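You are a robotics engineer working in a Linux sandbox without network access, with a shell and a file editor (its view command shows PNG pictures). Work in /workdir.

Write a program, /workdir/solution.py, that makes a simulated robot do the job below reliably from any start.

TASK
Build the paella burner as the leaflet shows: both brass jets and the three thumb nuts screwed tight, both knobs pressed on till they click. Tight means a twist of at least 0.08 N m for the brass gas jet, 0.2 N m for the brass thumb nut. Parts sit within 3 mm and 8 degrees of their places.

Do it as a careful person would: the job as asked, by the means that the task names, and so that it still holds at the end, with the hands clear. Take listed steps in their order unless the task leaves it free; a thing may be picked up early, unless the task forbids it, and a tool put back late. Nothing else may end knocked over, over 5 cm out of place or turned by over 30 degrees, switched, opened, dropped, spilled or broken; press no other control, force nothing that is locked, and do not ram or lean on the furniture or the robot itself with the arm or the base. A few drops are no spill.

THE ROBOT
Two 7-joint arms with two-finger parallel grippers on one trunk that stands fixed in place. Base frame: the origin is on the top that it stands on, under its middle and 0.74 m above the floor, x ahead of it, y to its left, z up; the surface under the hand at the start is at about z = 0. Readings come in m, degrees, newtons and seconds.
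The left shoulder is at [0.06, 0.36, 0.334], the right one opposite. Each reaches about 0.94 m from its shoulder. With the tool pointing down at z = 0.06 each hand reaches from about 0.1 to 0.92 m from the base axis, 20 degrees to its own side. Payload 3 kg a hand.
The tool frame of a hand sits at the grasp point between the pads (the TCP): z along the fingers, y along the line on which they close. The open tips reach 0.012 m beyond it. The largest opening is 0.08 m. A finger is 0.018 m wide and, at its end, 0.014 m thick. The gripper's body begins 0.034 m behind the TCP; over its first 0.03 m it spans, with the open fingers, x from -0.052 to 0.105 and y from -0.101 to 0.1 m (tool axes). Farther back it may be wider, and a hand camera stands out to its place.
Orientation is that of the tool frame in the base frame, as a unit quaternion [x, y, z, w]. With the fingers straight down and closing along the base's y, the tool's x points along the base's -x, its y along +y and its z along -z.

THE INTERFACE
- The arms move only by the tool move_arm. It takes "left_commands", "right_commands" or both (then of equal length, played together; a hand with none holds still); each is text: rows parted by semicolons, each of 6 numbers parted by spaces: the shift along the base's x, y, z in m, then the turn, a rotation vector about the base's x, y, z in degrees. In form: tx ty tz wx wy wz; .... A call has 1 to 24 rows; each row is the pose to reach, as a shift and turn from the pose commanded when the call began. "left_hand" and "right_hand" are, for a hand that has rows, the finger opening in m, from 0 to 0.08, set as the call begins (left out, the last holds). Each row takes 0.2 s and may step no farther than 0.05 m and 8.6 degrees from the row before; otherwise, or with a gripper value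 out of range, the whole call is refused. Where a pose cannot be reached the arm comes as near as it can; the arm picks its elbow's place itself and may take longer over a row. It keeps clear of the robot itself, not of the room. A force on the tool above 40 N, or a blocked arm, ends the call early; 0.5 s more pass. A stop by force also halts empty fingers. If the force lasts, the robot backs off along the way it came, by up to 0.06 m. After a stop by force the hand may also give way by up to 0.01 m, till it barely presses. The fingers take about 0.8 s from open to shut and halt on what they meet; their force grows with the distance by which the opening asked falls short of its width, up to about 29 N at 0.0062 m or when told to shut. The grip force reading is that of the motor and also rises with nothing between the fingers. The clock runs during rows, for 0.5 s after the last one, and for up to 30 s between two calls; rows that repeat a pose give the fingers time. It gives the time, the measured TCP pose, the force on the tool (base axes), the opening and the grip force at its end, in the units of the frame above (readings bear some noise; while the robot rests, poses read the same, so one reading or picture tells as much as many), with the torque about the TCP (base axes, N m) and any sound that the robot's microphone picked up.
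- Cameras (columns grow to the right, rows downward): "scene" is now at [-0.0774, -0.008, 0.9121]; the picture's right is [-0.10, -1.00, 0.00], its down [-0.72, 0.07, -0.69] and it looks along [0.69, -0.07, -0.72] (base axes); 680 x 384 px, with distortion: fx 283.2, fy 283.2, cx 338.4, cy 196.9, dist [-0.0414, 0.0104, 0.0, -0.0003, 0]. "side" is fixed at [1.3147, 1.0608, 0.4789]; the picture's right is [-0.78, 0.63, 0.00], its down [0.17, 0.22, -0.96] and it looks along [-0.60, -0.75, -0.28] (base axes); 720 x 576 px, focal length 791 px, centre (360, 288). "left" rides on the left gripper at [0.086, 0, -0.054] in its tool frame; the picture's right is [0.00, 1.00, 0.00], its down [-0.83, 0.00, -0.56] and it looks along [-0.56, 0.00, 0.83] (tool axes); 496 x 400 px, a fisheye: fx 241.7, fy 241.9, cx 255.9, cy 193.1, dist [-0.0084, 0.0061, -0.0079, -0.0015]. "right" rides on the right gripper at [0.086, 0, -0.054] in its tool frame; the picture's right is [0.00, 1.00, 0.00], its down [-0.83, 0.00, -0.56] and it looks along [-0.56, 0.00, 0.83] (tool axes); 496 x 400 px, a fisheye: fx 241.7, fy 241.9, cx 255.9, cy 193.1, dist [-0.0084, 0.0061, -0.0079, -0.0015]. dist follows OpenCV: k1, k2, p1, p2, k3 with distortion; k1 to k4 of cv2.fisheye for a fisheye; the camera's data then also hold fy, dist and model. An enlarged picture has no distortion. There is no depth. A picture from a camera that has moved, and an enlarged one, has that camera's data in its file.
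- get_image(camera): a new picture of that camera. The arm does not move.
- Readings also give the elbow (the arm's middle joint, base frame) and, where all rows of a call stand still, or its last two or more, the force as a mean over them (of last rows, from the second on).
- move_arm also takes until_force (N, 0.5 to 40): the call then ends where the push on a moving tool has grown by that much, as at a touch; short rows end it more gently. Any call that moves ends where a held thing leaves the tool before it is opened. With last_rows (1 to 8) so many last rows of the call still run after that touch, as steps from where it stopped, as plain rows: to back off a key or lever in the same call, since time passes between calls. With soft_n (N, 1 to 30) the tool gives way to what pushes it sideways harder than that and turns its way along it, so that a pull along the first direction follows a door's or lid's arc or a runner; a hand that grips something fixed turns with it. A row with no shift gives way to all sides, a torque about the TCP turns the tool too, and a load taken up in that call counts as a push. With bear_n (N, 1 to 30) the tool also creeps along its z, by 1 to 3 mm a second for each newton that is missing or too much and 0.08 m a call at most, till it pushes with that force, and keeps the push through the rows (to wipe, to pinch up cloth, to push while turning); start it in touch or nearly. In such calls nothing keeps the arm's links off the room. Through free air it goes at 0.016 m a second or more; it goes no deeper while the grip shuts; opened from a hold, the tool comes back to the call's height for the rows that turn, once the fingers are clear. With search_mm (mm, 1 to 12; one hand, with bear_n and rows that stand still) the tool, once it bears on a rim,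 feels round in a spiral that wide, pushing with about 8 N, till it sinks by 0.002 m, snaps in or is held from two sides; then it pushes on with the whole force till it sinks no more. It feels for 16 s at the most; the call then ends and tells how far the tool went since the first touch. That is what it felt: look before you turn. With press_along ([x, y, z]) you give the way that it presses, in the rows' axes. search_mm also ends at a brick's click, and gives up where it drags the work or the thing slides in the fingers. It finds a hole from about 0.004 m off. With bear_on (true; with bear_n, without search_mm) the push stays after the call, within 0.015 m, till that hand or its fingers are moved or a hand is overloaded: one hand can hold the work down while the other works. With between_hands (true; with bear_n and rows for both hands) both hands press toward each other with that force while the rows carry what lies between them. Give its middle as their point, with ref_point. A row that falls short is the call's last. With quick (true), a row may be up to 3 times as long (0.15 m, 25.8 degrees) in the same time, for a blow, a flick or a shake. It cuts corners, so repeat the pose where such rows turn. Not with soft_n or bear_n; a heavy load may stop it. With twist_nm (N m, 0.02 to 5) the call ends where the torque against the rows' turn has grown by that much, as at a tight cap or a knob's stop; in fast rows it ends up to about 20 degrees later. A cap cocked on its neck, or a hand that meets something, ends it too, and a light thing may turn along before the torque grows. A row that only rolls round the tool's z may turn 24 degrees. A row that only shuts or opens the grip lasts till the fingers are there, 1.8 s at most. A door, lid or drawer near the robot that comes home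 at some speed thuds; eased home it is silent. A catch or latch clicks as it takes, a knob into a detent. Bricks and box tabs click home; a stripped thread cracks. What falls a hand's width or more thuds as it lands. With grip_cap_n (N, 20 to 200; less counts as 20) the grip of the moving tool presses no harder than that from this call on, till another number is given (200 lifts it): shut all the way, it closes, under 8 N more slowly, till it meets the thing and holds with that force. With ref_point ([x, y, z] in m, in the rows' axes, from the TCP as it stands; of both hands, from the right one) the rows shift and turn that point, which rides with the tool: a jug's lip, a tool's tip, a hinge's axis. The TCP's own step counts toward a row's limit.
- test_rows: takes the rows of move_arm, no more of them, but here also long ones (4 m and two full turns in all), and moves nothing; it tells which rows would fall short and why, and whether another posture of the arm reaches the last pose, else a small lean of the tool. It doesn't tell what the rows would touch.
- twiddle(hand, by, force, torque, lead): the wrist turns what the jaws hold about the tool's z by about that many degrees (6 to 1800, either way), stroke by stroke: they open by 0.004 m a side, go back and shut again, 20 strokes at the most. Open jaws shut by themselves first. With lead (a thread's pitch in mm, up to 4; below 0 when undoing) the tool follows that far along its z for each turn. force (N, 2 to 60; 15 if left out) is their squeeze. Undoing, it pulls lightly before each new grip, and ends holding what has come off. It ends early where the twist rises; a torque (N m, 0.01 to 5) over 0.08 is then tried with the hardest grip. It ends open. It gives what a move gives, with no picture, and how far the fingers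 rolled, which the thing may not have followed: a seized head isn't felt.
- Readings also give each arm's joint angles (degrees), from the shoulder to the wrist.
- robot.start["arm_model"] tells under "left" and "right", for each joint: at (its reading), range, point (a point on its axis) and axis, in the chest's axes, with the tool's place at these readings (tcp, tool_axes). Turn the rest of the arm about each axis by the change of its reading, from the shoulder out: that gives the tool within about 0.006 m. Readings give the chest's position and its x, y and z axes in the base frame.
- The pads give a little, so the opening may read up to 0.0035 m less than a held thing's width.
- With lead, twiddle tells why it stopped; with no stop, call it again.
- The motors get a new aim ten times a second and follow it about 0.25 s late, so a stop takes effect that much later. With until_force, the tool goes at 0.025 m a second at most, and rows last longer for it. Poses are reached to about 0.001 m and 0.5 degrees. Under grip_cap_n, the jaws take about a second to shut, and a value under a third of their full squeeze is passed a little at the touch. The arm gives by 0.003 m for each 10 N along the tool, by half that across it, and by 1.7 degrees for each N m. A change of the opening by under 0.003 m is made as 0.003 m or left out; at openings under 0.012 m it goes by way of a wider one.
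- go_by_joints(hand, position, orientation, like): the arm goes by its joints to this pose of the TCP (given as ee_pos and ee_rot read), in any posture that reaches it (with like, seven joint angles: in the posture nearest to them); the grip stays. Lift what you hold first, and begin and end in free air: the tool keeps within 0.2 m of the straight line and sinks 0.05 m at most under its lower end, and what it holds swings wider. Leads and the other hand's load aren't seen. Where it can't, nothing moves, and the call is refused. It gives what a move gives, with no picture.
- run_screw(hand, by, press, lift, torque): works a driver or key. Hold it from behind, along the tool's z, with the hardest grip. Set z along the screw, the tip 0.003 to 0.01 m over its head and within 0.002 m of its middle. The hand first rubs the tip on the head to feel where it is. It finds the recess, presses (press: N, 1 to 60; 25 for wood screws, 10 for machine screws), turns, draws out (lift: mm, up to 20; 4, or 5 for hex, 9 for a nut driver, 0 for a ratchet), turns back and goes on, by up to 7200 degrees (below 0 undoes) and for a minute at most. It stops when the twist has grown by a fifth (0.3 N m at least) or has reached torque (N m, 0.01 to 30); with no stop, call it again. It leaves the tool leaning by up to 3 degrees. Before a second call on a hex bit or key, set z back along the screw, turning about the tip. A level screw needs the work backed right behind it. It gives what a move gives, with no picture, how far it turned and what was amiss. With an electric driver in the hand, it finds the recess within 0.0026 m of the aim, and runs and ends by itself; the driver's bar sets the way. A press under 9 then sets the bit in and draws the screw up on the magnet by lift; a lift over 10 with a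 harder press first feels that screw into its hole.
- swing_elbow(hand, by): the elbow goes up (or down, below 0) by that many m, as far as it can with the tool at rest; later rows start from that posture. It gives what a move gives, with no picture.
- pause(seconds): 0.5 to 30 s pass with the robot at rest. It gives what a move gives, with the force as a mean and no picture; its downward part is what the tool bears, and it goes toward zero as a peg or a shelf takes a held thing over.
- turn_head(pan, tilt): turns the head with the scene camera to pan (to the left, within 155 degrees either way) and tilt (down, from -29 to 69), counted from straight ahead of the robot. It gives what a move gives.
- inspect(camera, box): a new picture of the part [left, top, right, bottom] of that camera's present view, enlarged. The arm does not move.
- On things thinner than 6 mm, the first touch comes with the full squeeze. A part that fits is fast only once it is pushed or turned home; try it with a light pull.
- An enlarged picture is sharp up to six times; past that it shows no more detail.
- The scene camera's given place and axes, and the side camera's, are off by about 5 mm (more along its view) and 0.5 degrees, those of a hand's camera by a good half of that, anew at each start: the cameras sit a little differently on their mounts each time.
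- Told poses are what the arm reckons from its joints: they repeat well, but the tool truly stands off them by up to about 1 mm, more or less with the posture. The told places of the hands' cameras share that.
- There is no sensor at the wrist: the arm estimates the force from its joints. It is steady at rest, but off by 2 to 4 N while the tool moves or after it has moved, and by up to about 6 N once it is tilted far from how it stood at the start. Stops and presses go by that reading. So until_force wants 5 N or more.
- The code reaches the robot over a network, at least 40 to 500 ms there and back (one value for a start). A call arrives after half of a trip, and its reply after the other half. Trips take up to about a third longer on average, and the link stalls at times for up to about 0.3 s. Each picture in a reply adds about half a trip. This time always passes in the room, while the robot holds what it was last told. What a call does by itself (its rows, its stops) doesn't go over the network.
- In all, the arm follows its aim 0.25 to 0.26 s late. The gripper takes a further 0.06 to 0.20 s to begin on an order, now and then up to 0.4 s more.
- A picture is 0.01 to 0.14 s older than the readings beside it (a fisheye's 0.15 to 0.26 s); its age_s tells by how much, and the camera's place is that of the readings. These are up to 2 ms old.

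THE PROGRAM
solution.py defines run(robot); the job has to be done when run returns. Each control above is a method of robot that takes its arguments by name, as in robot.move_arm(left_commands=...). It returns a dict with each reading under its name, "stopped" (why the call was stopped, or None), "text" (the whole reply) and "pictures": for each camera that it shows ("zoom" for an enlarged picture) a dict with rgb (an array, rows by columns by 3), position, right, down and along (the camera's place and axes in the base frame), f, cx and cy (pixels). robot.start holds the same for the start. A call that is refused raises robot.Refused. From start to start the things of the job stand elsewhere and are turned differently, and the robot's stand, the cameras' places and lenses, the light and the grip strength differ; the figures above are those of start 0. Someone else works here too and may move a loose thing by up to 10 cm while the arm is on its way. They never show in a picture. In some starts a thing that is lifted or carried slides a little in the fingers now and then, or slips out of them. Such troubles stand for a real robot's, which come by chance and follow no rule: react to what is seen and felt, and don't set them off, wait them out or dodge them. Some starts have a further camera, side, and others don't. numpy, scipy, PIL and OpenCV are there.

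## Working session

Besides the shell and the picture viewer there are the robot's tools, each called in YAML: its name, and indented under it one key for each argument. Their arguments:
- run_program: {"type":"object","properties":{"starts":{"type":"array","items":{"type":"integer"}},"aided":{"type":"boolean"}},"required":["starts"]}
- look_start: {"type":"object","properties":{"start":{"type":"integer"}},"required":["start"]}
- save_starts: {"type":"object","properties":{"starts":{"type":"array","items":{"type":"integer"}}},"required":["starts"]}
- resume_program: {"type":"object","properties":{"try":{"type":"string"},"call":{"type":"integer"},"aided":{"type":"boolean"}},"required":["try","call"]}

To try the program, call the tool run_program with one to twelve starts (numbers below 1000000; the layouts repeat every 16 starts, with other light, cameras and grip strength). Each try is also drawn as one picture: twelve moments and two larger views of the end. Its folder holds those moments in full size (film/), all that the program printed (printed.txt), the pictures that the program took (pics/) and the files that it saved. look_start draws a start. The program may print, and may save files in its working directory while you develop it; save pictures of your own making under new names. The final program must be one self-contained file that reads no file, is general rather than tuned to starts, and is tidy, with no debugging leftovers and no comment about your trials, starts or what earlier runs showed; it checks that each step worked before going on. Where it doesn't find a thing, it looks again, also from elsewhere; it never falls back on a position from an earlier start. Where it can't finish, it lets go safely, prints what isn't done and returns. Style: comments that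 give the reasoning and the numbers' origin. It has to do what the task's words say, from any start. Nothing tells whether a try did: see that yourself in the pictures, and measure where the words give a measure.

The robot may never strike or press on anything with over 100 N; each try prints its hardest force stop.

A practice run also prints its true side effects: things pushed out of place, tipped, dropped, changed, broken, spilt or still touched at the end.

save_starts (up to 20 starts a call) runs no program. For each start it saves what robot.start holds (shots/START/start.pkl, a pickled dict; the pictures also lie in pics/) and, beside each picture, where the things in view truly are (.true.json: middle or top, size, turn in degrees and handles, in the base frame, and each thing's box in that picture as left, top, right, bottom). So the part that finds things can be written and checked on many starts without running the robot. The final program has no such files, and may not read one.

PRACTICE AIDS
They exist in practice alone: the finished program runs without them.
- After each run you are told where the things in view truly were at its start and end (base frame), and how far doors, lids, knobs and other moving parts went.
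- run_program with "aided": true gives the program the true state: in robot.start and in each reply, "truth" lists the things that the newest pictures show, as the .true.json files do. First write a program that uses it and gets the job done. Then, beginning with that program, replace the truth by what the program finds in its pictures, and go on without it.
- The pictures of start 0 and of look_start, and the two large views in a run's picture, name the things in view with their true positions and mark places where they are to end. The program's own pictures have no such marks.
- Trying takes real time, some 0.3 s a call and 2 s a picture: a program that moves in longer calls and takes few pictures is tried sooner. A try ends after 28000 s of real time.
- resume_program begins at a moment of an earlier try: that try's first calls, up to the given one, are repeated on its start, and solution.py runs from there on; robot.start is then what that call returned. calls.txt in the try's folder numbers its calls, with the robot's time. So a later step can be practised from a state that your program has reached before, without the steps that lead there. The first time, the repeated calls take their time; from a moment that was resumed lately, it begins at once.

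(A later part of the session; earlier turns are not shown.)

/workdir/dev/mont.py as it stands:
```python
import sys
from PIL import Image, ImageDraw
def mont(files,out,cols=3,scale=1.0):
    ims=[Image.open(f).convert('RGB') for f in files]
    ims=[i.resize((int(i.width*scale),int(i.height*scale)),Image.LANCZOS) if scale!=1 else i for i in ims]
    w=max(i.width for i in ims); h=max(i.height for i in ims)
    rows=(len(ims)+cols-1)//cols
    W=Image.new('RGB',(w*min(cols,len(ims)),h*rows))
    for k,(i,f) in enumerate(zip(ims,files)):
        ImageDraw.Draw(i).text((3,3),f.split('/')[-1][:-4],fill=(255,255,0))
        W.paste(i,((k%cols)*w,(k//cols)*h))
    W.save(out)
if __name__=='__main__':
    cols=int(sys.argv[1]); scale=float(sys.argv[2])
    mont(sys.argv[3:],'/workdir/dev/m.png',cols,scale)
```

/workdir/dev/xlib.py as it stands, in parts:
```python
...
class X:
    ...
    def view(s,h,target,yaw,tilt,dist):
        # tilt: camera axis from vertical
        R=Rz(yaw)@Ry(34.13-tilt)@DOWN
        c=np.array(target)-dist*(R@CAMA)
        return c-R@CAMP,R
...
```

View /workdir/dev/m1.png

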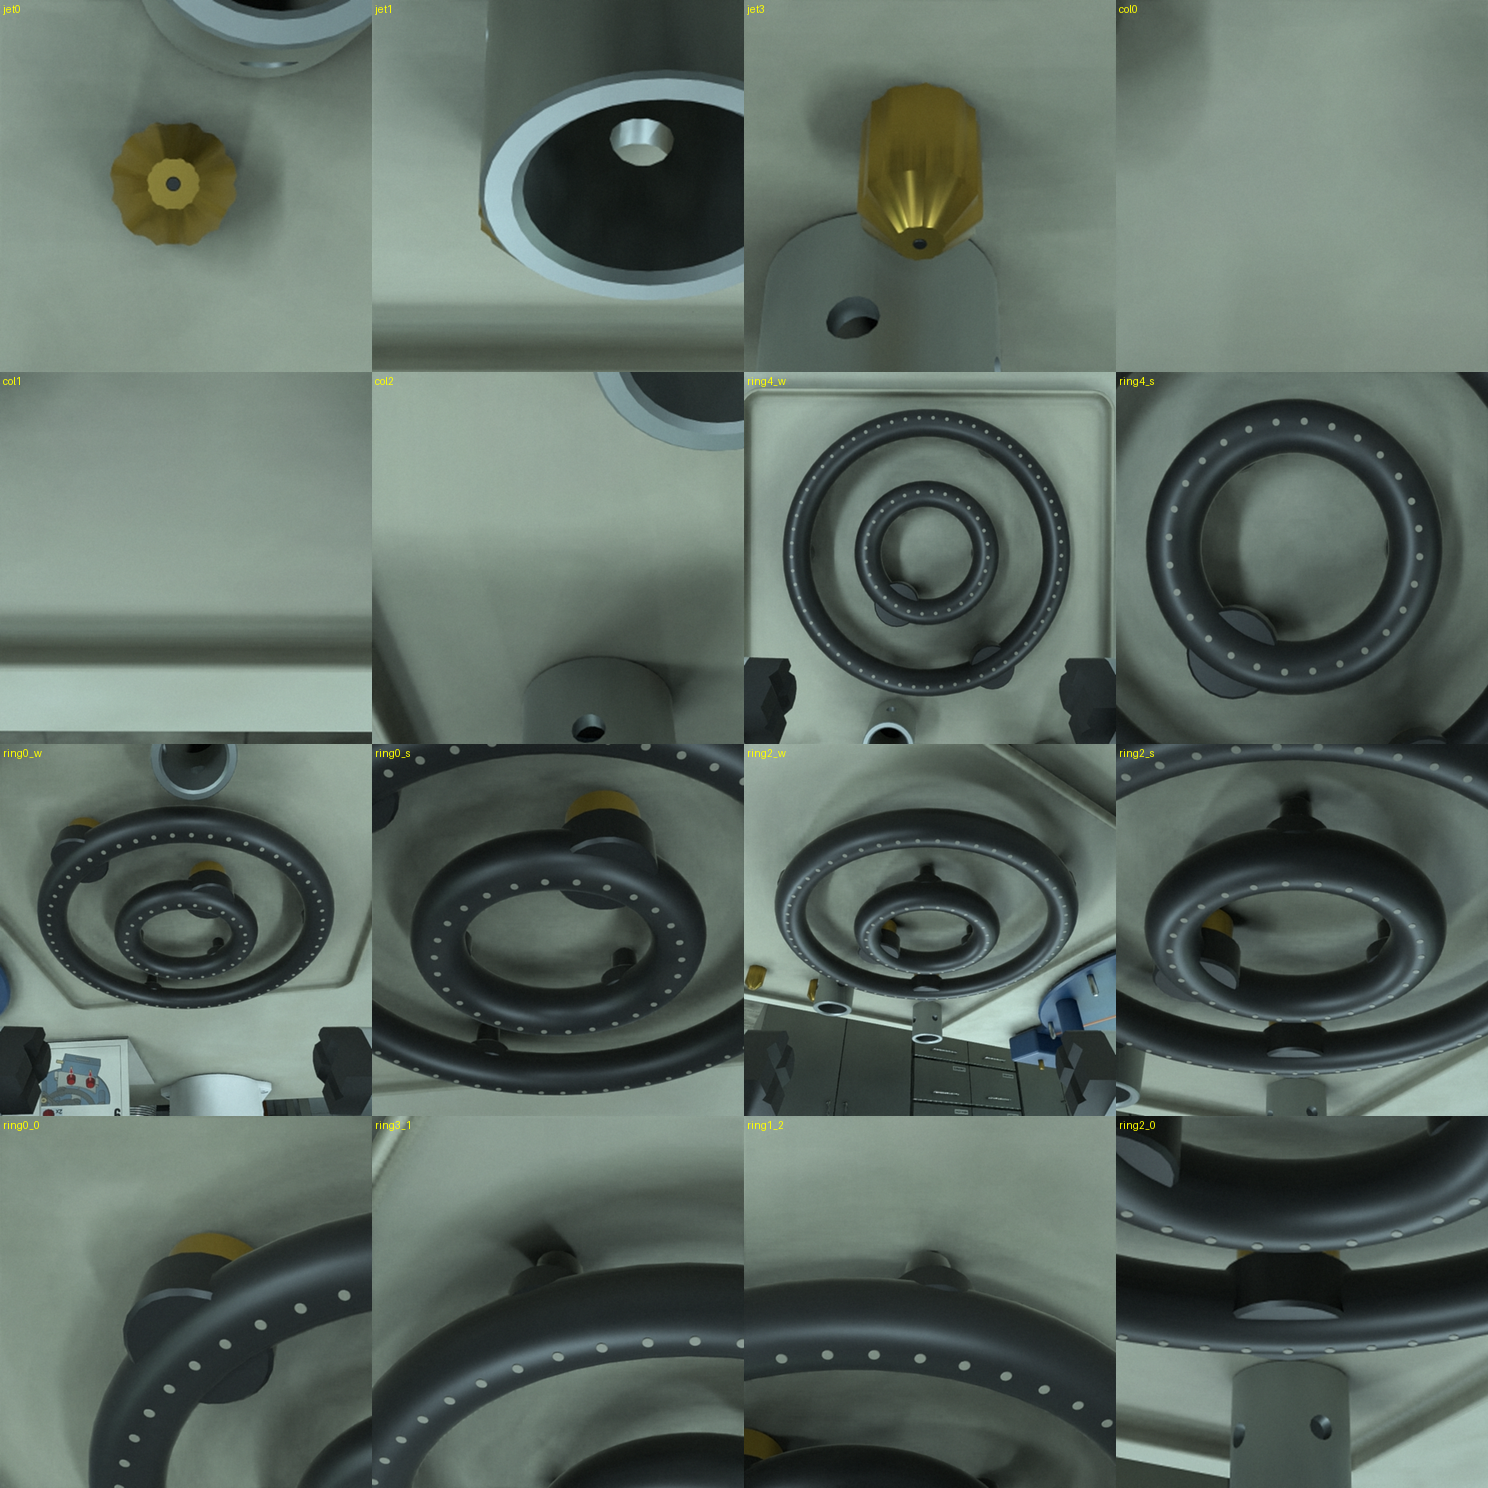

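View /workdir/dev/m.png

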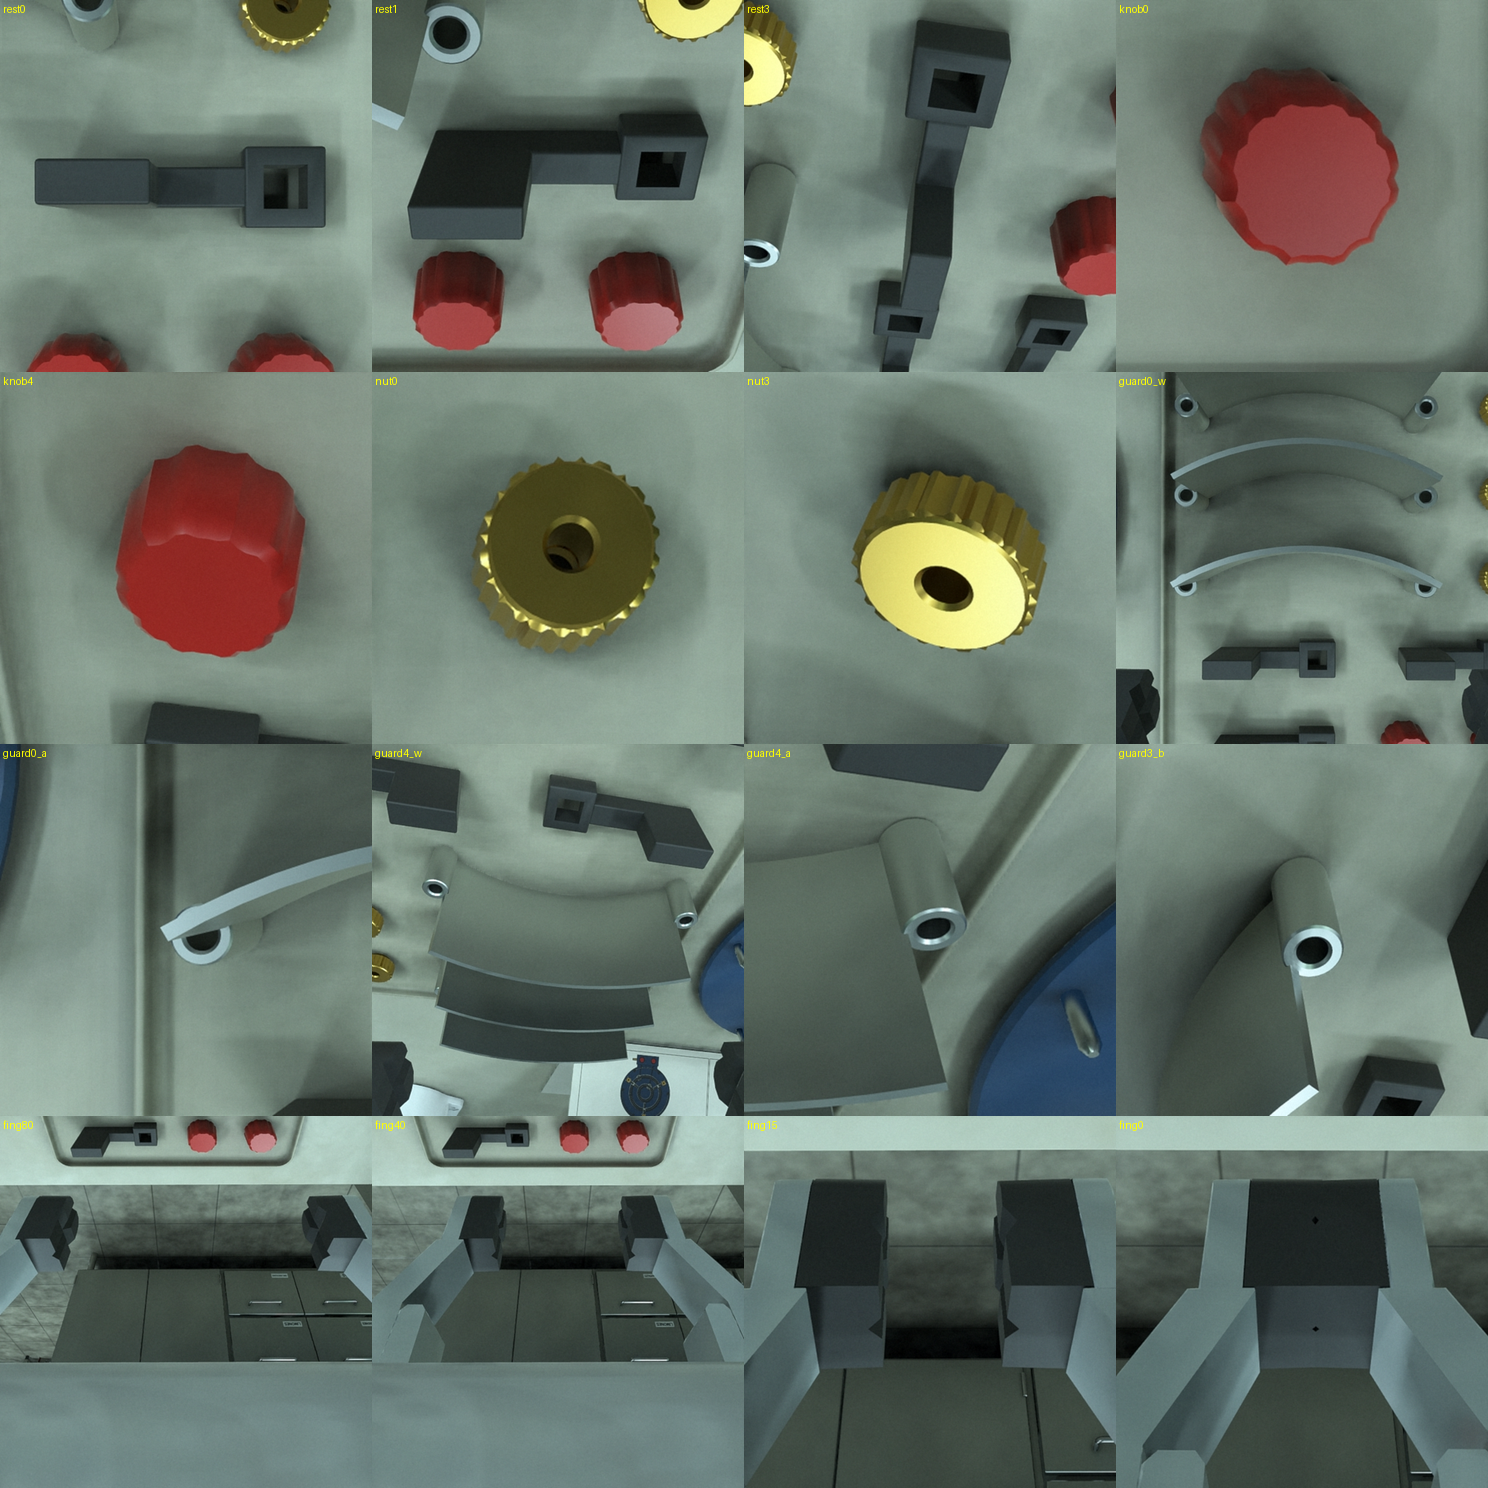

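```bash
cd /workdir/dev && python3 -c "
import pickle,numpy as np
from scipy.spatial.transform import Rotation as Rot
for s in range(16):
    d=pickle.load(open(f'../shots/{s}/start.pkl','rb'))
    for h in ('left','right'):
        c=d['pictures'][h]; R=Rot.from_quat(d[h+'_ee_rot']).as_matrix()
        print(s,h,np.round(R.T@(c['position']-np.array(d[h+'_ee_pos'])),4),np.round(R.T@c['along'],3),c['f'],c['cx'],c['cy'],c['dist'],c['rgb'].shape, end=' | ')
    print(d['pictures']['scene']['position'],d['pictures']['scene']['f'])
"
cat > geo.py <<'EOF'
import numpy as np, cv2, pickle
from scipy.spatial.transform import Rotation as Rot
from scipy.ndimage import map_coordinates
from PIL import Image
def Rz(a): return Rot.from_euler('z',a,degrees=True).as_matrix()
def polar(r,a): return np.array([r*np.cos(np.radians(a)),r*np.sin(np.radians(a)),0.])
def loft(rings,closed=False):
    rings=np.asarray(rings,float); m,n,_=rings.shape
    i,j=np.meshgrid(np.arange(m if closed else m-1),np.arange(n),indexing='ij')
    a,b,c,d=i*n+j,i*n+(j+1)%n,(i+1)%m*n+(j+1)%n,(i+1)%m*n+j
    F=np.r_[np.stack([a,b,c],-1).reshape(-1,3),np.stack([a,c,d],-1).reshape(-1,3)]
    V=rings.reshape(-1,3)
    if not closed:
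        k=np.arange(n)
        F=np.r_[F,np.c_[np.full(n,m*n),(k+1)%n,k],np.c_[np.full(n,m*n+1),(m-1)*n+k,(m-1)*n+(k+1)%n]]
        V=np.r_[V,[rings[0].mean(0),rings[-1].mean(0)]]
    return V,F
def lathe(profile,at=(0,0,0),n=32,closed=False):
    a=np.arange(n)*2*np.pi/n
    return loft([np.c_[r*np.cos(a),r*np.sin(a),np.full(n,z)]+at for r,z in profile],closed)
def square(profile,at=(0,0,0),yaw=0,closed=False):
    u=np.array([[1,1],[-1,1],[-1,-1],[1,-1]])
    return loft([np.c_[u*[hx,hy],np.full(4,z)]@Rz(yaw).T+at for hx,hy,z in profile],closed)
def join(pieces):
    off=np.cumsum([0]+[len(v) for v,_ in pieces])
    return np.concatenate([v for v,_ in pieces]),np.concatenate([f+o for (_,f),o in zip(pieces,off)])
class Mesh:
    def __init__(s,pieces):
        s.V,s.F=join(pieces)
        e=np.concatenate([s.F[:,[0,1]],s.F[:,[1,2]],s.F[:,[2,0]]]); f=np.tile(np.arange(len(s.F)),3)
        e.sort(1); o=np.lexsort(e.T)
        s.E=e[o][::2]; s.EF=f[o].reshape(-1,2)
        T=s.V[s.F]; N=np.cross(T[:,1]-T[:,0],T[:,2]-T[:,0]); s.N=N/(np.linalg.norm(N,axis=1,keepdims=True)+1e-15)
        s.crease=(s.N[s.EF[:,0]]*s.N[s.EF[:,1]]).sum(1)<np.cos(np.radians(28))
class View:
    def __init__(s,p,rgb):
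        s.p=np.array(p['position']); R=np.c_[p['right'],p['down'],p['along']]
        s.R=Rot.from_matrix(R).as_matrix(); s.f=p['f']; s.c=np.array([p['cx'],p['cy']]); s.rgb=rgb
        s.img=cv2.GaussianBlur(np.sqrt(rgb.astype(np.float32)+4)*16,(0,0),0.8); s.name=p.get('name'); s.meta=p
    def cam(s,cal):
        return s.p+s.R@cal[:3], s.R@Rot.from_rotvec(cal[3:]).as_matrix()
    def proj(s,P,cal):
        p,R=s.cam(cal); q=(P-p)@R
        return q[...,:2]/np.maximum(q[...,2:],1e-3)*s.f+s.c-OFF,q[...,2]
OFF=0.5
def hidden(uv,z,tri,tz,eps):
    lo,hi=tri.min(1),tri.max(1)
    k=(tz.min(1)>0.01)&(hi>uv.min(0)).all(1)&(lo<uv.max(0)).all(1)
    tri,tz,lo,hi=tri[k],tz[k],lo[k],hi[k]
    i,j=np.nonzero((uv[:,None,0]>=lo[:,0])&(uv[:,None,0]<=hi[:,0])&(uv[:,None,1]>=lo[:,1])&(uv[:,None,1]<=hi[:,1]))
    d=tri[j]-uv[i,None]
    w=d[:,[1,2,0],0]*d[:,[2,0,1],1]-d[:,[1,2,0],1]*d[:,[2,0,1],0]
    w=w/(w.sum(1,keepdims=True)+1e-12)
    hit=(w>=0).all(1)&(1/np.maximum((w/tz[j]).sum(1),1e-9)<z[i]-eps)
    out=np.zeros(len(uv),bool); out[i[hit]]=True
    return out
def samples(mesh,W,view,cal,others=(),gap=5,rng=np.random.default_rng(0)):
    p,R=view.cam(cal); uv,z=view.proj(W,cal)
    T=W[mesh.F]; front=(np.cross(T[:,1]-T[:,0],T[:,2]-T[:,0])*(p-T[:,0])).sum(1)>0
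    fa,fb=front[mesh.EF].T
    E=mesh.E[(fa!=fb)|(mesh.crease&fa&fb)]
    E=E[(z[E]>0.02).all(1)]
    L=np.minimum(np.linalg.norm(uv[E[:,0]]-uv[E[:,1]],axis=1),2000); cum=np.r_[0,np.cumsum(L)]
    at=np.arange(gap/2,cum[-1],gap); k=np.searchsorted(cum,at)-1; t=((at-cum[k])/L[k])[:,None]; E=E[k]
    P=W[E[:,0]]*(1-t)+W[E[:,1]]*t; q,qz=view.proj(P,cal)
    ok=(q>4).all(1)&(q<np.array(view.rgb.shape[1::-1])-5).all(1)
    E,t,q,qz=E[ok],t[ok],q[ok],qz[ok]
    if not len(E): return E,t,q,q
    ok=~hidden(q,qz,uv[mesh.F[front]],z[mesh.F[front]],0.0012)
    for OV,OF in others:
        ou,oz=view.proj(OV,cal); ok&=~hidden(q,qz,ou[OF],oz[OF],0.0012)
    E,t,q=E[ok],t[ok],q[ok]
    d=uv[E[:,1]]-uv[E[:,0]]; n=np.c_[-d[:,1],d[:,0]]/np.linalg.norm(d,axis=1,keepdims=True)
    return E,t,q,n
def search(view,q,n,L,thr=2.0):
    s=np.arange(-L-1.5,L+1.51,0.5); tt=np.c_[-n[:,1],n[:,0]]
    pr=0
    for o in (-1.5,0,1.5):
        xy=(q[:,None]+s[None,:,None]*n[:,None]+o*tt[:,None]).astype(np.float32)
        pr=pr+cv2.remap(view.img,xy[...,0],xy[...,1],cv2.INTER_CUBIC,borderMode=cv2.BORDER_REPLICATE)/3
    g=np.linalg.norm(pr[:,2:]-pr[:,:-2],axis=2)/np.sqrt(3); s=s[1:-1]
    pk=(g[:,1:-1]>=g[:,:-2])&(g[:,1:-1]>g[:,2:])&(g[:,1:-1]>thr)
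    sc=pk*np.sqrt(g[:,1:-1])*np.exp(-0.5*(s[1:-1]/(0.6*L))**2)
    k=sc.argmax(1)+1; i=np.arange(len(q)); a,b,c=g[i,k-1],g[i,k],g[i,k+1]
    d=s[k]+0.25*(a-c)/np.minimum(a-2*b+c,-1e-6)
    return d,np.where(sc.max(1)>0,b,0)
def fingers(meta):
    h=meta['cam']; p=np.array(meta[h+'_pos']); R=Rot.from_quat(meta[h+'_rot']).as_matrix(); w=meta[h+'_w']/2
    ps=[square([(0.02,0.03,-0.04),(0.014,0.012,0.014)],(0,sg*(w+0.008),0)) for sg in (-1,1)]+[square([(0.03,0.11,-0.1),(0.03,0.11,-0.034)])]
    V,F=join(ps); return V@R.T+p,F
def load(run,pred):
    out=[]
    for p in pickle.load(open(f'/workdir/runs/{run}/log.pkl','rb')):
        if pred(p['name']): out.append(View(p,np.array(Image.open(f'/workdir/runs/{run}/{p["name"]}.png').convert('RGB'))))
    return out
def overlay(view,mesh,W,cal,out,scale=2):
    E,t,q,n=samples(mesh,W,view,cal,[fingers(view.meta)],gap=2.5)
    im=cv2.resize(view.rgb,None,fx=scale,fy=scale,interpolation=cv2.INTER_CUBIC)
    im=(255*(im/255.)**0.7).astype(np.uint8)
    for u,v in (q+0.5)*scale-0.5: im[int(round(v)),int(round(u))]=(255,0,255) if im[int(round(v)),int(round(u))].mean()>130 else (255,255,0)
    Image.fromarray(im).save(out)
def measure(build,P,free,views,Ls,viewsig=None,verbose=True,steps={},others=None):
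    """build(P)->pieces in the robot frame (m); P has c0..c5 for the camera. per-view translation with prior viewsig"""
    keys=list(free); nv=len(views); dv=np.zeros((nv,3))
    for v,d in zip(views,dv): d[:]=getattr(v,'dv',0)
    calof=lambda P:np.array([P['c%d'%i] for i in range(6)])*np.r_[[1e-3]*3,[np.pi/180]*3]
    P0=dict(P)
    for L in Ls:
        mesh=Mesh(build(P)); cal=calof(P)
        Ws=[];cs=[]
        for k in keys:
            Q=dict(P); Q[k]+=0.01; Ws.append(join(build(Q))[0] if k[0]!='c' or not k[1:].isdigit() else mesh.V); cs.append(calof(Q))
        Js=[];rs=[];gs=[]
        for vi,v in enumerate(views):
            sh=dv[vi]*1e-3
            E,t,q,n=samples(mesh,mesh.V+sh,v,cal,[fingers(v.meta)]+(others or []))
            if len(E)<5: continue
            d,g=search(v,q,n,L); ok=g>0; E,t,q,n,d,g=E[ok],t[ok],q[ok],n[ok],d[ok],g[ok]
            pt=lambda W:W[E[:,0]]*(1-t)+W[E[:,1]]*t+sh
            J=np.zeros((len(E),len(keys)+3*nv))
            for i,(W,c) in enumerate(zip(Ws,cs)): J[:,i]=((v.proj(pt(W),c)[0]-q)*n).sum(1)/0.01
            for a in range(3): J[:,len(keys)+3*vi+a]=((v.proj(pt(mesh.V)+np.eye(3)[a]*1e-5,cal)[0]-q)*n).sum(1)/0.01
            Js.append(J); rs.append(d); gs.append(g)
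        J=np.concatenate(Js); r=np.concatenate(rs); g=np.concatenate(gs)
        pri=np.r_[[1/free[k] for k in keys],[1/(viewsig or 1e-4)]*(3*nv)]; cur=np.r_[[P[k]-P0[k] for k in keys],dv.ravel()]
        x=np.zeros(J.shape[1])
        for it in range(6):
            e=r-J@x; w=g/(g+4)/(1+(e/(0.25*L))**2)**2*0.2
            H=J.T@(J*w[:,None])+np.diag(pri**2); x=np.linalg.solve(H,J.T@(w*r)-pri**2*cur)
        for i,k in enumerate(keys): P[k]+=x[i]
        dv+=x[len(keys):].reshape(-1,3)
        if verbose: print('L',L,'n',len(r),'med',np.median(abs(r-J@x)).round(3),flush=True)
    sd=np.sqrt(np.diag(np.linalg.inv(H)))
    print(' '.join(f'{k}={P[k]:.3f}({s:.2f})' for k,s in zip(keys,sd)))
    for v,d in zip(views,dv): v.dv=d.copy()
    return P
def calof(P): return np.array([P['c%d'%i] for i in range(6)])*np.r_[[1e-3]*3,[np.pi/180]*3]
def placed(pieces,P,pre=''):
    R=Rz(P[pre+'yaw']); t=np.array([P[pre+'x'],P[pre+'y'],P[pre+'z']])
    return [((v@R.T+t)*1e-3,f) for v,f in pieces]
EOF
cat > mbase.py <<'EOF'
from geo import *
def base(P):
    g=type('o',(),P); ps=[]
    ps.append(lathe([(g.R-1,0),(g.R,1),(g.R,g.zd-g.bd),(g.R-g.bd,g.zd)],n=96))
    for r,a in ((g.r1,-g.a1),(g.r2,g.a2)):
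        ps.append(lathe([(g.bossr,g.zd),(g.bossr,g.bossz-g.bossb),(g.bossr-g.bossb,g.bossz)],polar(r,a)))
        ps.append(lathe([(g.str,g.bossz),(g.str,g.stz-g.stc),(g.sttr,g.stz)],polar(r,a),n=24))
    for r,a in ((g.r1,90),(g.r1,210),(g.r2,150),(g.r2,270)):
        ps.append(lathe([(g.sor,g.zd),(g.sor,g.soz-g.sob),(g.sor-g.sob,g.soz),(g.soi,g.soz),(g.soh,g.soz-g.soc),(g.soh,g.soz-14)],polar(r,a)))
    for a in (60,180,300):
        ps.append(lathe([(g.por,g.zd),(g.por,g.poz-g.pob),(g.por-g.pob,g.poz)],polar(g.rp,a)))
        ps.append(square([(g.sq,g.sq,g.poz),(g.sq,g.sq,g.sqz)],polar(g.rp,a),a))
        ps.append(lathe([(g.scr,g.sqz),(g.scr,g.scz-g.scc),(g.sctr,g.scz)],polar(g.rp,a),n=24))
    for a in (0,120,240):
        for sg in (-1,1): ps.append(lathe([(g.pir,g.zd),(g.pir,g.piz-g.pic),(g.pitr,g.piz)],polar(g.rg,a+sg*g.ag),n=24))
    ps.append(square([(g.bx,g.by,g.bz0),(g.bx,g.by,g.bz)],(g.ba,0,0)))
    for sg in (-1,1): ps.append(lathe([(g.spr,g.bz),(g.spr,g.spz-g.spc),(g.sptr,g.spz)],(g.spa,sg*g.spb,0),n=24))
    return placed(ps,P)
P=dict(x=498,y=-76,z=0,yaw=0,R=146,zd=6,bd=1,r1=40,r2=88,a1=30,a2=30,bossr=11.5,bossz=14,bossb=0.5,str=3,stz=23,stc=1.2,sttr=2,sor=10,soz=40,sob=0.7,soi=7,soh=6,soc=1,
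 por=10.5,poz=62,pob=1,rp=125,sq=5.5,sqz=73,scr=3,scz=89,scc=1.2,sctr=2,pir=2.5,piz=26,pic=2,pitr=1.5,rg=136,ag=33,bx=24,by=65,bz0=0,bz=30,ba=176,spr=3,spz=42,spc=2,sptr=2,spa=178,spb=35,c0=0,c1=0,c2=0,c3=0,c4=0,c5=0)
if __name__=='__main__':
    views=load('006_start1',lambda n:n[0]=='b' and n.endswith('_w'))
    P=measure(base,P,dict(x=5,y=5,z=2,yaw=2,c0=3,c1=3,c2=3,c3=.4,c4=.4,c5=.4),views,[8,6,4,3])
    P=measure(base,P,{k:(3 if k[0]!='c' else 3) for k in 'x y yaw c0 c1 c2 c3 c4 c5 R r1 r2 bossz soz poz rp sqz scz piz rg ag bx by bz ba spz spa spb'.split()},views,[6,5,4,3,3,2,2])
    pickle.dump(P,open('Pb.pkl','wb'))
    m=Mesh(base(P))
    for i in (0,3): overlay(views[i],m,m.V,calof(P),f'o{i}.png')
EOF
time python3 mbase.py; python3 mont.py 2 1 o0.png o3.png
```

```text
0 left [ 0.0866  0.     -0.0545] [-0.561 -0.001  0.828] 241.7 255.9 193.1 [-0.0084  0.0061 -0.0079 -0.0015] (400, 496, 3) | 0 right [ 0.0866 -0.     -0.0549] [-0.561 -0.002  0.828] 241.7 255.9 193.1 [-0.0084  0.0061 -0.0079 -0.0015] (400, 496, 3) | [-0.0774 -0.008   0.9121] 283.2
1 left [ 0.0859  0.0007 -0.0547] [-0.564  0.     0.826] 241.7 255.9 193.1 [-0.0084  0.0061 -0.0079 -0.0015] (400, 496, 3) | 1 right [ 0.0863  0.0007 -0.0551] [-0.562 -0.     0.827] 241.7 255.9 193.1 [-0.0084  0.0061 -0.0079 -0.0015] (400, 496, 3) | [-0.0854 -0.0052  0.9005] 255.2
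2 left [ 0.0864 -0.0005 -0.0545] [-0.562 -0.     0.827] 241.7 255.9 193.1 [-0.0084  0.0061 -0.0079 -0.0015] (400, 496, 3) | 2 right [ 0.0863 -0.0008 -0.055 ] [-0.562  0.     0.827] 241.7 255.9 193.1 [-0.0084  0.0061 -0.0079 -0.0015] (400, 496, 3) | [-0.0879  0.0087  0.8979] 283.5
3 left [ 0.0868  0.0002 -0.0545] [-0.562 -0.001  0.827] 241.7 255.9 193.1 [-0.0084  0.0061 -0.0079 -0.0015] (400, 496, 3) | 3 right [ 0.0867  0.0004 -0.0551] [-0.562 -0.001  0.827] 241.7 255.9 193.1 [-0.0084  0.0061 -0.0079 -0.0015] (400, 496, 3) | [-0.0851 -0.0051  0.9008] 294.4
4 left [ 0.0864  0.0006 -0.0548] [-0.562 -0.     0.827] 241.7 255.9 193.1 [-0.0084  0.0061 -0.0079 -0.0015] (400, 496, 3) | 4 right [ 0.0861  0.0007 -0.0548] [-0.563  0.     0.827] 241.7 255.9 193.1 [-0.0084  0.0061 -0.0079 -0.0015] (400, 496, 3) | [-8.700e-02 -8.000e-04  8.984e-01] 289.5
5 left [ 0.0866  0.     -0.0547] [-0.564 -0.001  0.826] 241.7 255.9 193.1 [-0.0084  0.0061 -0.0079 -0.0015] (400, 496, 3) | 5 right [ 0.0868 -0.0001 -0.0549] [-0.564 -0.001  0.826] 241.7 255.9 193.1 [-0.0084  0.0061 -0.0079 -0.0015] (400, 496, 3) | [-0.0864 -0.0109  0.9   ] 261.2
6 left [ 0.0864 -0.0003 -0.0543] [-0.562  0.001  0.827] 241.7 255.9 193.1 [-0.0084  0.0061 -0.0079 -0.0015] (400, 496, 3) | 6 right [ 0.0865 -0.0002 -0.0549] [-0.562  0.001  0.828] 241.7 255.9 193.1 [-0.0084  0.0061 -0.0079 -0.0015] (400, 496, 3) | [-0.0895 -0.0172  0.8979] 310.3
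7 left [ 0.0859 -0.0001 -0.0544] [-0.563 -0.001  0.827] 241.7 255.9 193.1 [-0.0084  0.0061 -0.0079 -0.0015] (400, 496, 3) | 7 right [ 0.0856 -0.0002 -0.0548] [-0.563 -0.001  0.826] 241.7 255.9 193.1 [-0.0084  0.0061 -0.0079 -0.0015] (400, 496, 3) | [-0.088   0.0068  0.8976] 250.5
8 left [ 0.086   0.0004 -0.0547] [-0.563  0.001  0.826] 241.7 255.9 193.1 [-0.0084  0.0061 -0.0079 -0.0015] (400, 496, 3) | 8 right [ 0.0858  0.0008 -0.0547] [-0.563  0.     0.827] 241.7 255.9 193.1 [-0.0084  0.0061 -0.0079 -0.0015] (400, 496, 3) | [-0.086  -0.0016  0.8996] 339.9
9 left [ 0.0864 -0.0001 -0.0546] [-0.563  0.     0.826] 241.7 255.9 193.1 [-0.0084  0.0061 -0.0079 -0.0015] (400, 496, 3) | 9 right [ 0.0866 -0.0002 -0.055 ] [-0.563  0.001  0.827] 241.7 255.9 193.1 [-0.0084  0.0061 -0.0079 -0.0015] (400, 496, 3) | [-0.0862 -0.0091  0.8999] 280.2
10 left [ 0.0865 -0.0003 -0.0545] [-0.561  0.001  0.828] 241.7 255.9 193.1 [-0.0084  0.0061 -0.0079 -0.0015] (400, 496, 3) | 10 right [ 0.0864 -0.0002 -0.055 ] [-0.562  0.001  0.827] 241.7 255.9 193.1 [-0.0084  0.0061 -0.0079 -0.0015] (400, 496, 3) | [-0.086  -0.0115  0.9007] 324.6
11 left [ 0.0863 -0.0005 -0.0542] [-0.562 -0.     0.827] 241.7 255.9 193.1 [-0.0084  0.0061 -0.0079 -0.0015] (400, 496, 3) | 11 right [ 0.0862 -0.0005 -0.0545] [-0.563  0.     0.827] 241.7 255.9 193.1 [-0.0084  0.0061 -0.0079 -0.0015] (400, 496, 3) | [-0.0862 -0.0042  0.8994] 263.3
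12 left [ 0.0864  0.0003 -0.0542] [-0.562 -0.002  0.827] 241.7 255.9 193.1 [-0.0084  0.0061 -0.0079 -0.0015] (400, 496, 3) | 12 right [ 0.0865 -0.0006 -0.0551] [-0.563 -0.001  0.826] 241.7 255.9 193.1 [-0.0084  0.0061 -0.0079 -0.0015] (400, 496, 3) | [-0.0868 -0.0173  0.901 ] 290.9
13 left [ 0.0859 -0.0003 -0.0548] [-0.561  0.     0.828] 241.7 255.9 193.1 [-0.0084  0.0061 -0.0079 -0.0015] (400, 496, 3) | 13 right [ 0.0858 -0.0002 -0.0549] [-0.562  0.001  0.827] 241.7 255.9 193.1 [-0.0084  0.0061 -0.0079 -0.0015] (400, 496, 3) | [-0.0859  0.0025  0.8998] 264.4
14 left [ 0.0859  0.0004 -0.0545] [-0.563  0.     0.826] 241.7 255.9 193.1 [-0.0084  0.0061 -0.0079 -0.0015] (400, 496, 3) | 14 right [ 0.0861  0.0003 -0.0552] [-0.563  0.001  0.826] 241.7 255.9 193.1 [-0.0084  0.0061 -0.0079 -0.0015] (400, 496, 3) | [-0.0876  0.0025  0.8976] 246.3
15 left [ 0.0859  0.0003 -0.0546] [-0.562 -0.     0.828] 241.7 255.9 193.1 [-0.0084  0.0061 -0.0079 -0.0015] (400, 496, 3) | 15 right [ 0.0859  0.0003 -0.0548] [-0.562 -0.     0.827] 241.7 255.9 193.1 [-0.0084  0.0061 -0.0079 -0.0015] (400, 496, 3) | [-0.0859 -0.0143  0.9013] 283.5
L 8 n 7831 med 1.309
L 6 n 7842 med 0.81
L 4 n 7807 med 0.667
L 3 n 7684 med 0.616
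x=499.061(0.06) y=-73.727(0.07) z=3.884(0.26) yaw=-0.210(0.14) c0=0.488(0.34) c1=-0.518(0.34) c2=1.193(0.23) c3=-0.131(0.06) c4=0.387(0.07) c5=-0.129(0.13)
L 6 n 7879 med 0.614
L 5 n 7855 med 0.545
L 4 n 7848 med 0.514
L 3 n 7793 med 0.483
L 3 n 7802 med 0.484
L 2 n 7667 med 0.47
L 2 n 7665 med 0.469
x=498.945(0.09) y=-73.807(0.08) yaw=-0.118(0.16) c0=0.496(0.36) c1=-0.417(0.38) c2=0.010(0.78) c3=-0.115(0.07) c4=0.392(0.08) c5=-0.227(0.15) R=146.618(0.42) r1=40.340(0.22) r2=88.933(0.31) bossz=13.468(0.51) soz=42.451(0.41) poz=61.690(0.48) rp=122.652(0.39) sqz=73.041(0.51) scz=89.127(0.83) piz=26.141(0.92) rg=135.722(0.51) ag=32.964(0.10) bx=23.830(0.16) by=64.412(0.29) bz=31.749(0.43) ba=176.241(0.57) spz=43.363(1.28) spa=175.668(0.72) spb=35.389(0.42)
real	0m4.060s
user	0m5.234s
sys	0m0.168s
```

View /workdir/dev/m.png

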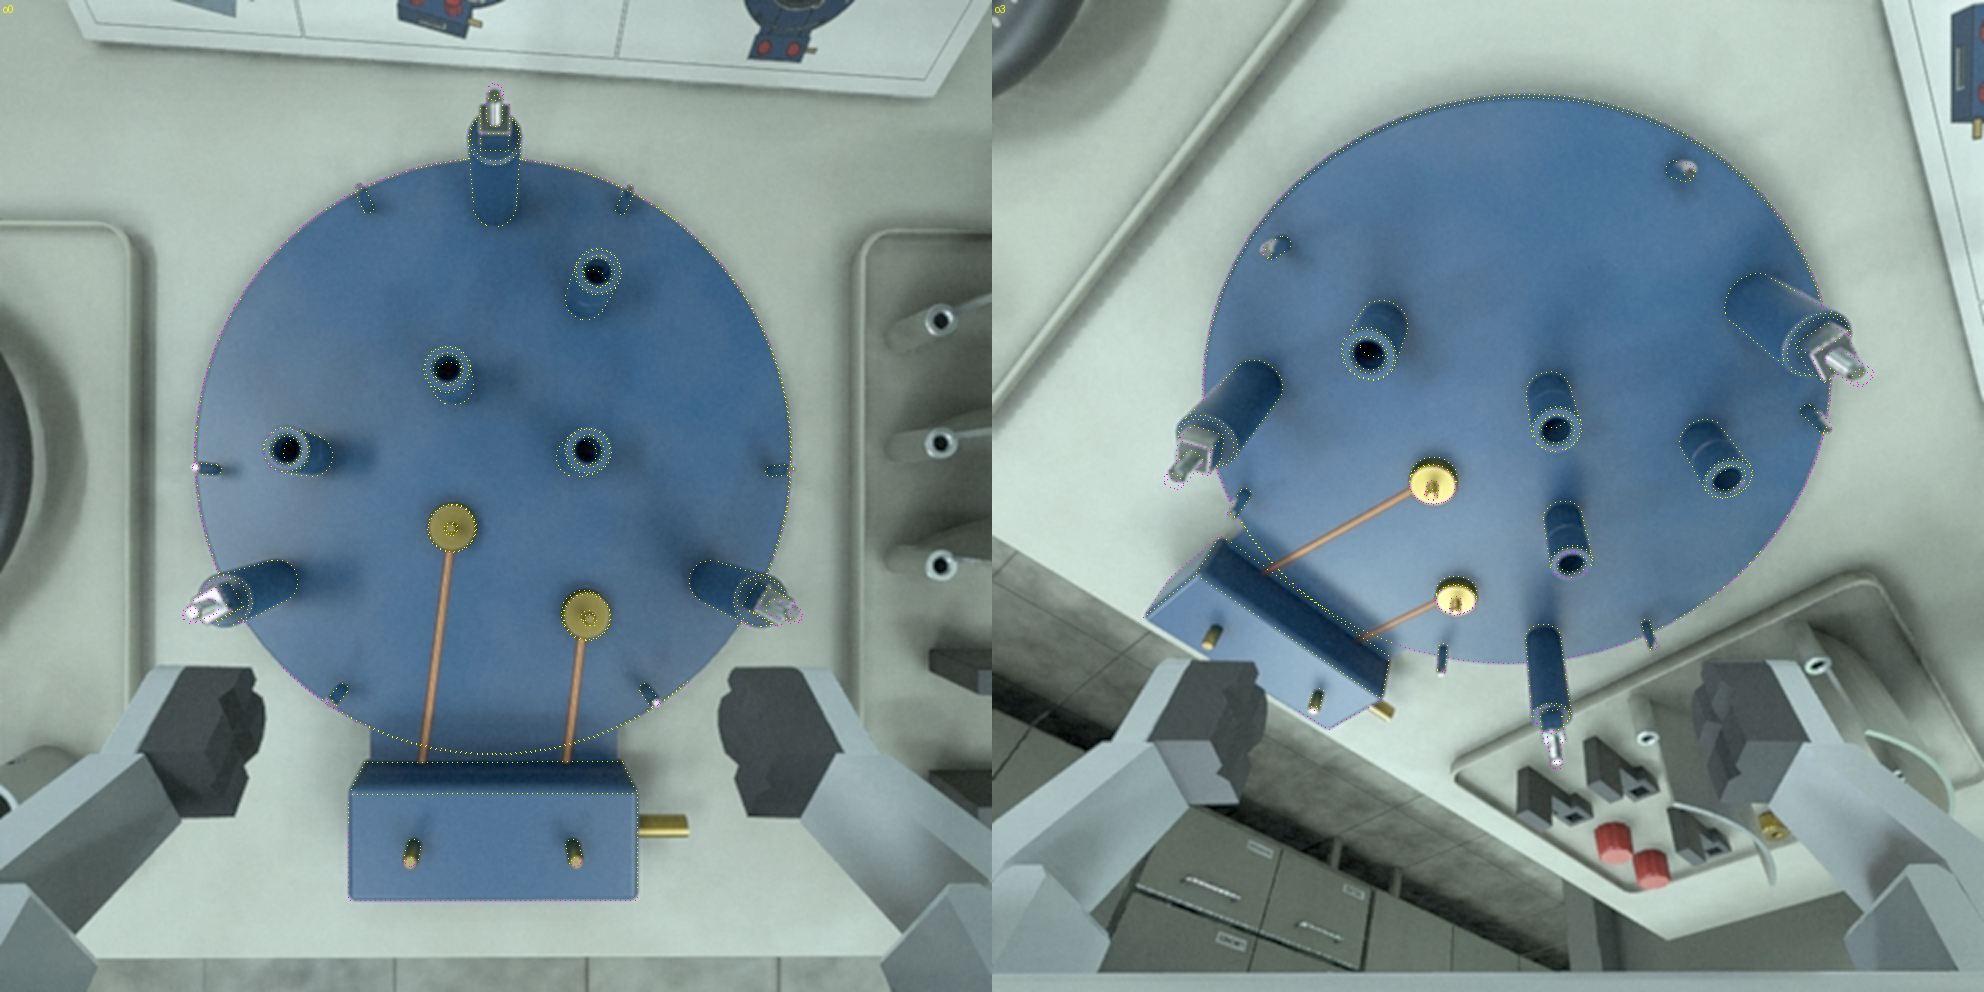

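```bash
cd /workdir/dev && cat > t1.py <<'EOF'
from mbase import *
import pickle
for p in pickle.load(open('../runs/006_start1/log.pkl','rb')):
    if p['name'].endswith('_w') or p['name'][:3]=='jet':
        h=p['cam']; R=Rot.from_quat(p[h+'_rot']).as_matrix()
        print(p['name'],h,np.round(1000*R.T@(p['position']-np.array(p[h+'_pos'])),2),np.round(R.T@p['along'],4),np.round(R.T@p['right'],4),p[h+'_q'])
P=pickle.load(open('Pb.pkl','rb'))
P.update(R=146,r1=40,r2=88,rp=122,rg=135)
views=load('006_start1',lambda n:n[0]=='b' and not n.endswith('_w'))
P=measure(base,P,{k:3 for k in 'x y z yaw c0 c1 c2 c3 c4 c5 R r1 r2 bossz soz poz rp sqz scz piz rg ag bx by bz ba spz spa spb'.split()},views,[10,8,6,5,4])
P=measure(base,P,{k:2 for k in P if k not in ('bz0','R')},views,[5,4,3,3,2,2],viewsig=0.3)
for v in views[::3]: print(v.name,v.dv.round(2))
pickle.dump(P,open('Pb2.pkl','wb'))
m=Mesh(base(P))
vs={v.name:v for v in views}
for i,n in enumerate(['b1_2','b1_3','b1_5','b1_6','b0_0','b4_4']): overlay(vs[n],m,m.V+vs[n].dv*1e-3,calof(P),f'o{i}.png',scale=1.35)
EOF
time python3 t1.py; python3 mont.py 3 1 o[0-5].png
```

```text
b0_w right [ 86.79   0.79 -55.19] [-5.632e-01  4.000e-04  8.263e-01] [ 6.e-04  1.e+00 -0.e+00] [17.3, 31.7, 9.2, 91.2, 9.9, 88.6, 23.7]
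b1_w right [ 86.3   0.8 -55.1] [-0.5623  0.0009  0.827 ] [-0.0014  1.     -0.0021] [24.1, 7.1, 9.2, 133.0, -2.0, 40.2, 34.5]
b2_w right [ 86.57   0.67 -55.23] [-5.617e-01 -2.000e-04  8.274e-01] [-1.e-03  1.e+00 -5.e-04] [31.1, 9.3, 7.8, 129.8, -1.8, 40.9, 90.4]
b3_w right [ 85.56   0.39 -54.96] [-5.639e-01  1.000e-04  8.259e-01] [-1.e-03  1.e+00 -8.e-04] [20.1, 1.1, 9.4, 140.9, -0.6, 38.0, -20.0]
b4_w right [ 85.46  -0.48 -54.91] [-0.5623 -0.0024  0.827 ] [3.e-04 1.e+00 3.e-03] [14.8, 8.9, 10.2, 130.5, -2.7, 41.0, -83.1]
b5_w right [ 86.09  -0.81 -55.27] [-5.609e-01 -6.000e-04  8.279e-01] [-8.e-04  1.e+00  2.e-04] [10.7, 16.6, 19.4, 120.5, -7.7, 44.1, -145.2]
b6_w right [ 85.37  -0.18 -55.22] [-0.5635 -0.      0.8262] [4.e-04 1.e+00 4.e-04] [27.2, 11.3, 10.0, 123.1, -20.4, 59.3, -40.3]
b7_w right [ 87.23   0.2  -54.73] [-0.5628  0.0022  0.8266] [ 0.0013  1.     -0.0017] [24.2, 10.6, 0.9, 126.1, 32.2, 50.1, 62.7]
jet0 right [ 86.58   1.16 -55.13] [-5.620e-01  3.000e-04  8.272e-01] [-6.e-04  1.e+00 -7.e-04] [2.4, 57.9, -11.5, 63.1, 6.1, 93.6, -8.1]
jet1 right [ 85.69   0.7  -55.01] [-5.636e-01  5.000e-04  8.260e-01] [ 2.e-04  1.e+00 -4.e-04] [-0.2, 23.5, -3.7, 133.1, 18.0, 8.1, -20.8]
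jet2 right [ 8.526e+01  8.000e-02 -5.504e+01] [-0.564  -0.0009  0.8258] [-5.e-04  1.e+00  8.e-04] [-26.0, 29.8, 16.2, 116.7, 5.5, 34.8, -96.4]
jet3 right [ 86.18  -0.56 -55.36] [-0.5606 -0.0019  0.8281] [-8.0e-04  1.0e+00  1.8e-03] [-29.4, 40.0, 26.4, 99.5, -19.4, 56.4, -164.5]
ring0_w right [ 85.94  -0.59 -54.86] [-0.5631 -0.0013  0.8264] [9.0e-04 1.0e+00 2.2e-03] [-34.8, 23.7, 31.5, 118.0, -12.5, 58.0, -165.5]
ring1_w right [ 85.24  -0.39 -54.74] [-0.5641  0.001   0.8257] [ 1.7e-03  1.0e+00 -1.0e-04] [-44.8, 13.2, 25.5, 134.3, 17.8, 45.3, -133.3]
ring2_w right [ 85.27   0.5  -54.9 ] [-5.629e-01  6.000e-04  8.264e-01] [-2.e-04  1.e+00 -8.e-04] [-36.8, -8.1, 31.1, 163.5, 71.3, 17.3, -103.2]
ring3_w right [ 86.26   0.49 -55.19] [-5.623e-01  3.000e-04  8.269e-01] [-0.001   1.     -0.0011] [-64.5, -36.8, 94.6, 160.6, 52.7, 20.5, 31.6]
ring4_w right [ 86.61   0.67 -54.99] [-5.631e-01  8.000e-04  8.264e-01] [ 4.e-04  1.e+00 -6.e-04] [-131.1, -37.5, 122.7, 110.5, 24.1, 85.1, -22.2]
guard0_w left [ 86.32   0.78 -54.64] [-5.633e-01  1.000e-04  8.262e-01] [3.e-04 1.e+00 1.e-04] [9.3, 28.0, 6.0, 100.3, 5.7, 84.9, 13.5]
guard1_w left [ 8.599e+01 -3.000e-02 -5.454e+01] [-0.562   0.0018  0.8271] [ 5.0e-04  1.0e+00 -1.8e-03] [15.4, -4.3, 6.5, 152.7, -3.6, 26.2, 24.8]
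guard2_w left [ 85.72   0.23 -54.48] [-5.629e-01 -3.000e-04  8.266e-01] [6.e-04 1.e+00 8.e-04] [26.7, 5.7, 2.9, 138.8, -18.9, 37.2, 105.2]
guard3_w left [ 8.648e+01  5.000e-02 -5.448e+01] [-5.613e-01  5.000e-04  8.276e-01] [-3.0000e-04  1.0001e+00 -8.0000e-04] [-34.3, 2.4, 41.6, 146.7, 28.2, 29.7, -97.2]
guard4_w left [ 86.36  -0.41 -54.56] [-5.617e-01 -2.000e-04  8.273e-01] [6.e-04 1.e+00 6.e-04] [-23.9, 31.0, 40.7, 108.9, -15.0, 62.3, -146.2]
L 10 n 31534 med 1.426
L 8 n 31118 med 1.172
L 6 n 30560 med 1.014
L 5 n 30323 med 0.945
L 4 n 29979 med 0.886
x=498.843(0.01) y=-73.840(0.01) z=4.547(0.06) yaw=-0.217(0.03) c0=0.716(0.06) c1=0.695(0.06) c2=-0.306(0.12) c3=0.013(0.01) c4=0.359(0.01) c5=-0.153(0.02) R=146.525(0.07) r1=40.204(0.02) r2=88.445(0.04) bossz=13.345(0.07) soz=43.890(0.05) poz=61.626(0.08) rp=122.173(0.06) sqz=73.085(0.09) scz=88.558(0.13) piz=27.149(0.14) rg=135.153(0.09) ag=33.040(0.02) bx=23.545(0.03) by=64.643(0.07) bz=31.765(0.08) ba=176.297(0.10) spz=45.114(0.18) spa=175.032(0.13) spb=34.815(0.06)
L 5 n 30352 med 0.436
L 4 n 30028 med 0.361
L 3 n 29570 med 0.334
L 3 n 29584 med 0.335
L 2 n 28457 med 0.313
L 2 n 28527 med 0.314
x=498.841(0.05) y=-73.864(0.05) z=4.111(0.29) yaw=-0.157(0.06) zd=5.210(0.23) bd=0.004(0.04) r1=40.186(0.02) r2=88.408(0.04) a1=29.989(0.05) a2=30.004(0.03) bossr=11.523(0.04) bossz=14.156(0.24) bossb=0.832(0.04) str=2.929(0.03) stz=23.193(0.27) stc=1.110(0.21) sttr=2.012(0.05) sor=9.873(0.02) soz=44.227(0.24) sob=0.527(0.02) soi=6.988(0.02) soh=5.715(0.02) soc=1.188(0.05) por=10.961(0.02) poz=62.429(0.24) pob=1.009(0.03) rp=122.538(0.05) sq=5.504(0.03) sqz=73.786(0.24) scr=2.984(0.04) scz=88.448(0.37) scc=0.864(0.36) sctr=1.859(0.11) pir=2.976(0.03) piz=27.176(0.27) pic=2.555(0.28) pitr=1.406(0.06) rg=135.596(0.07) ag=33.008(0.02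) bx=23.597(0.04) by=64.514(0.10) bz=31.901(0.15) ba=176.383(0.13) spr=3.465(0.05) spz=45.551(0.24) spc=2.075(0.34) sptr=2.359(0.05) spa=174.698(0.12) spb=35.144(0.05) c0=0.711(0.14) c1=1.059(0.13) c2=-0.267(0.20) c3=0.098(0.02) c4=0.360(0.03) c5=-0.205(0.06)
b0_0 [-0.03  0.02 -0.09]
b0_3 [-0.07  0.08 -0.05]
b0_6 [-0.1   0.05 -0.1 ]
b1_2 [-0.21 -0.1  -0.19]
b1_5 [-0.2  -0.01  0.04]
b2_1 [ 0.09 -0.14  0.04]
b2_4 [ 0.15 -0.03  0.14]
b3_0 [0.03 0.04 0.03]
b3_3 [ 0.09 -0.11  0.09]
b3_6 [0.17 0.02 0.19]
b4_2 [-0.02 -0.07 -0.01]
b4_5 [ 0.12 -0.02  0.  ]
b5_1 [-0.09 -0.17 -0.02]
b5_4 [ 0.05  0.03 -0.02]
b6_0 [ 0.09  0.05 -0.07]
b6_3 [-0.02  0.07 -0.02]
b6_6 [0.08 0.06 0.07]
b7_2 [ 0.03 -0.02 -0.14]
b7_5 [ 0.07 -0.02  0.03]
real	0m12.553s
user	0m15.617s
sys	0m0.596s
```

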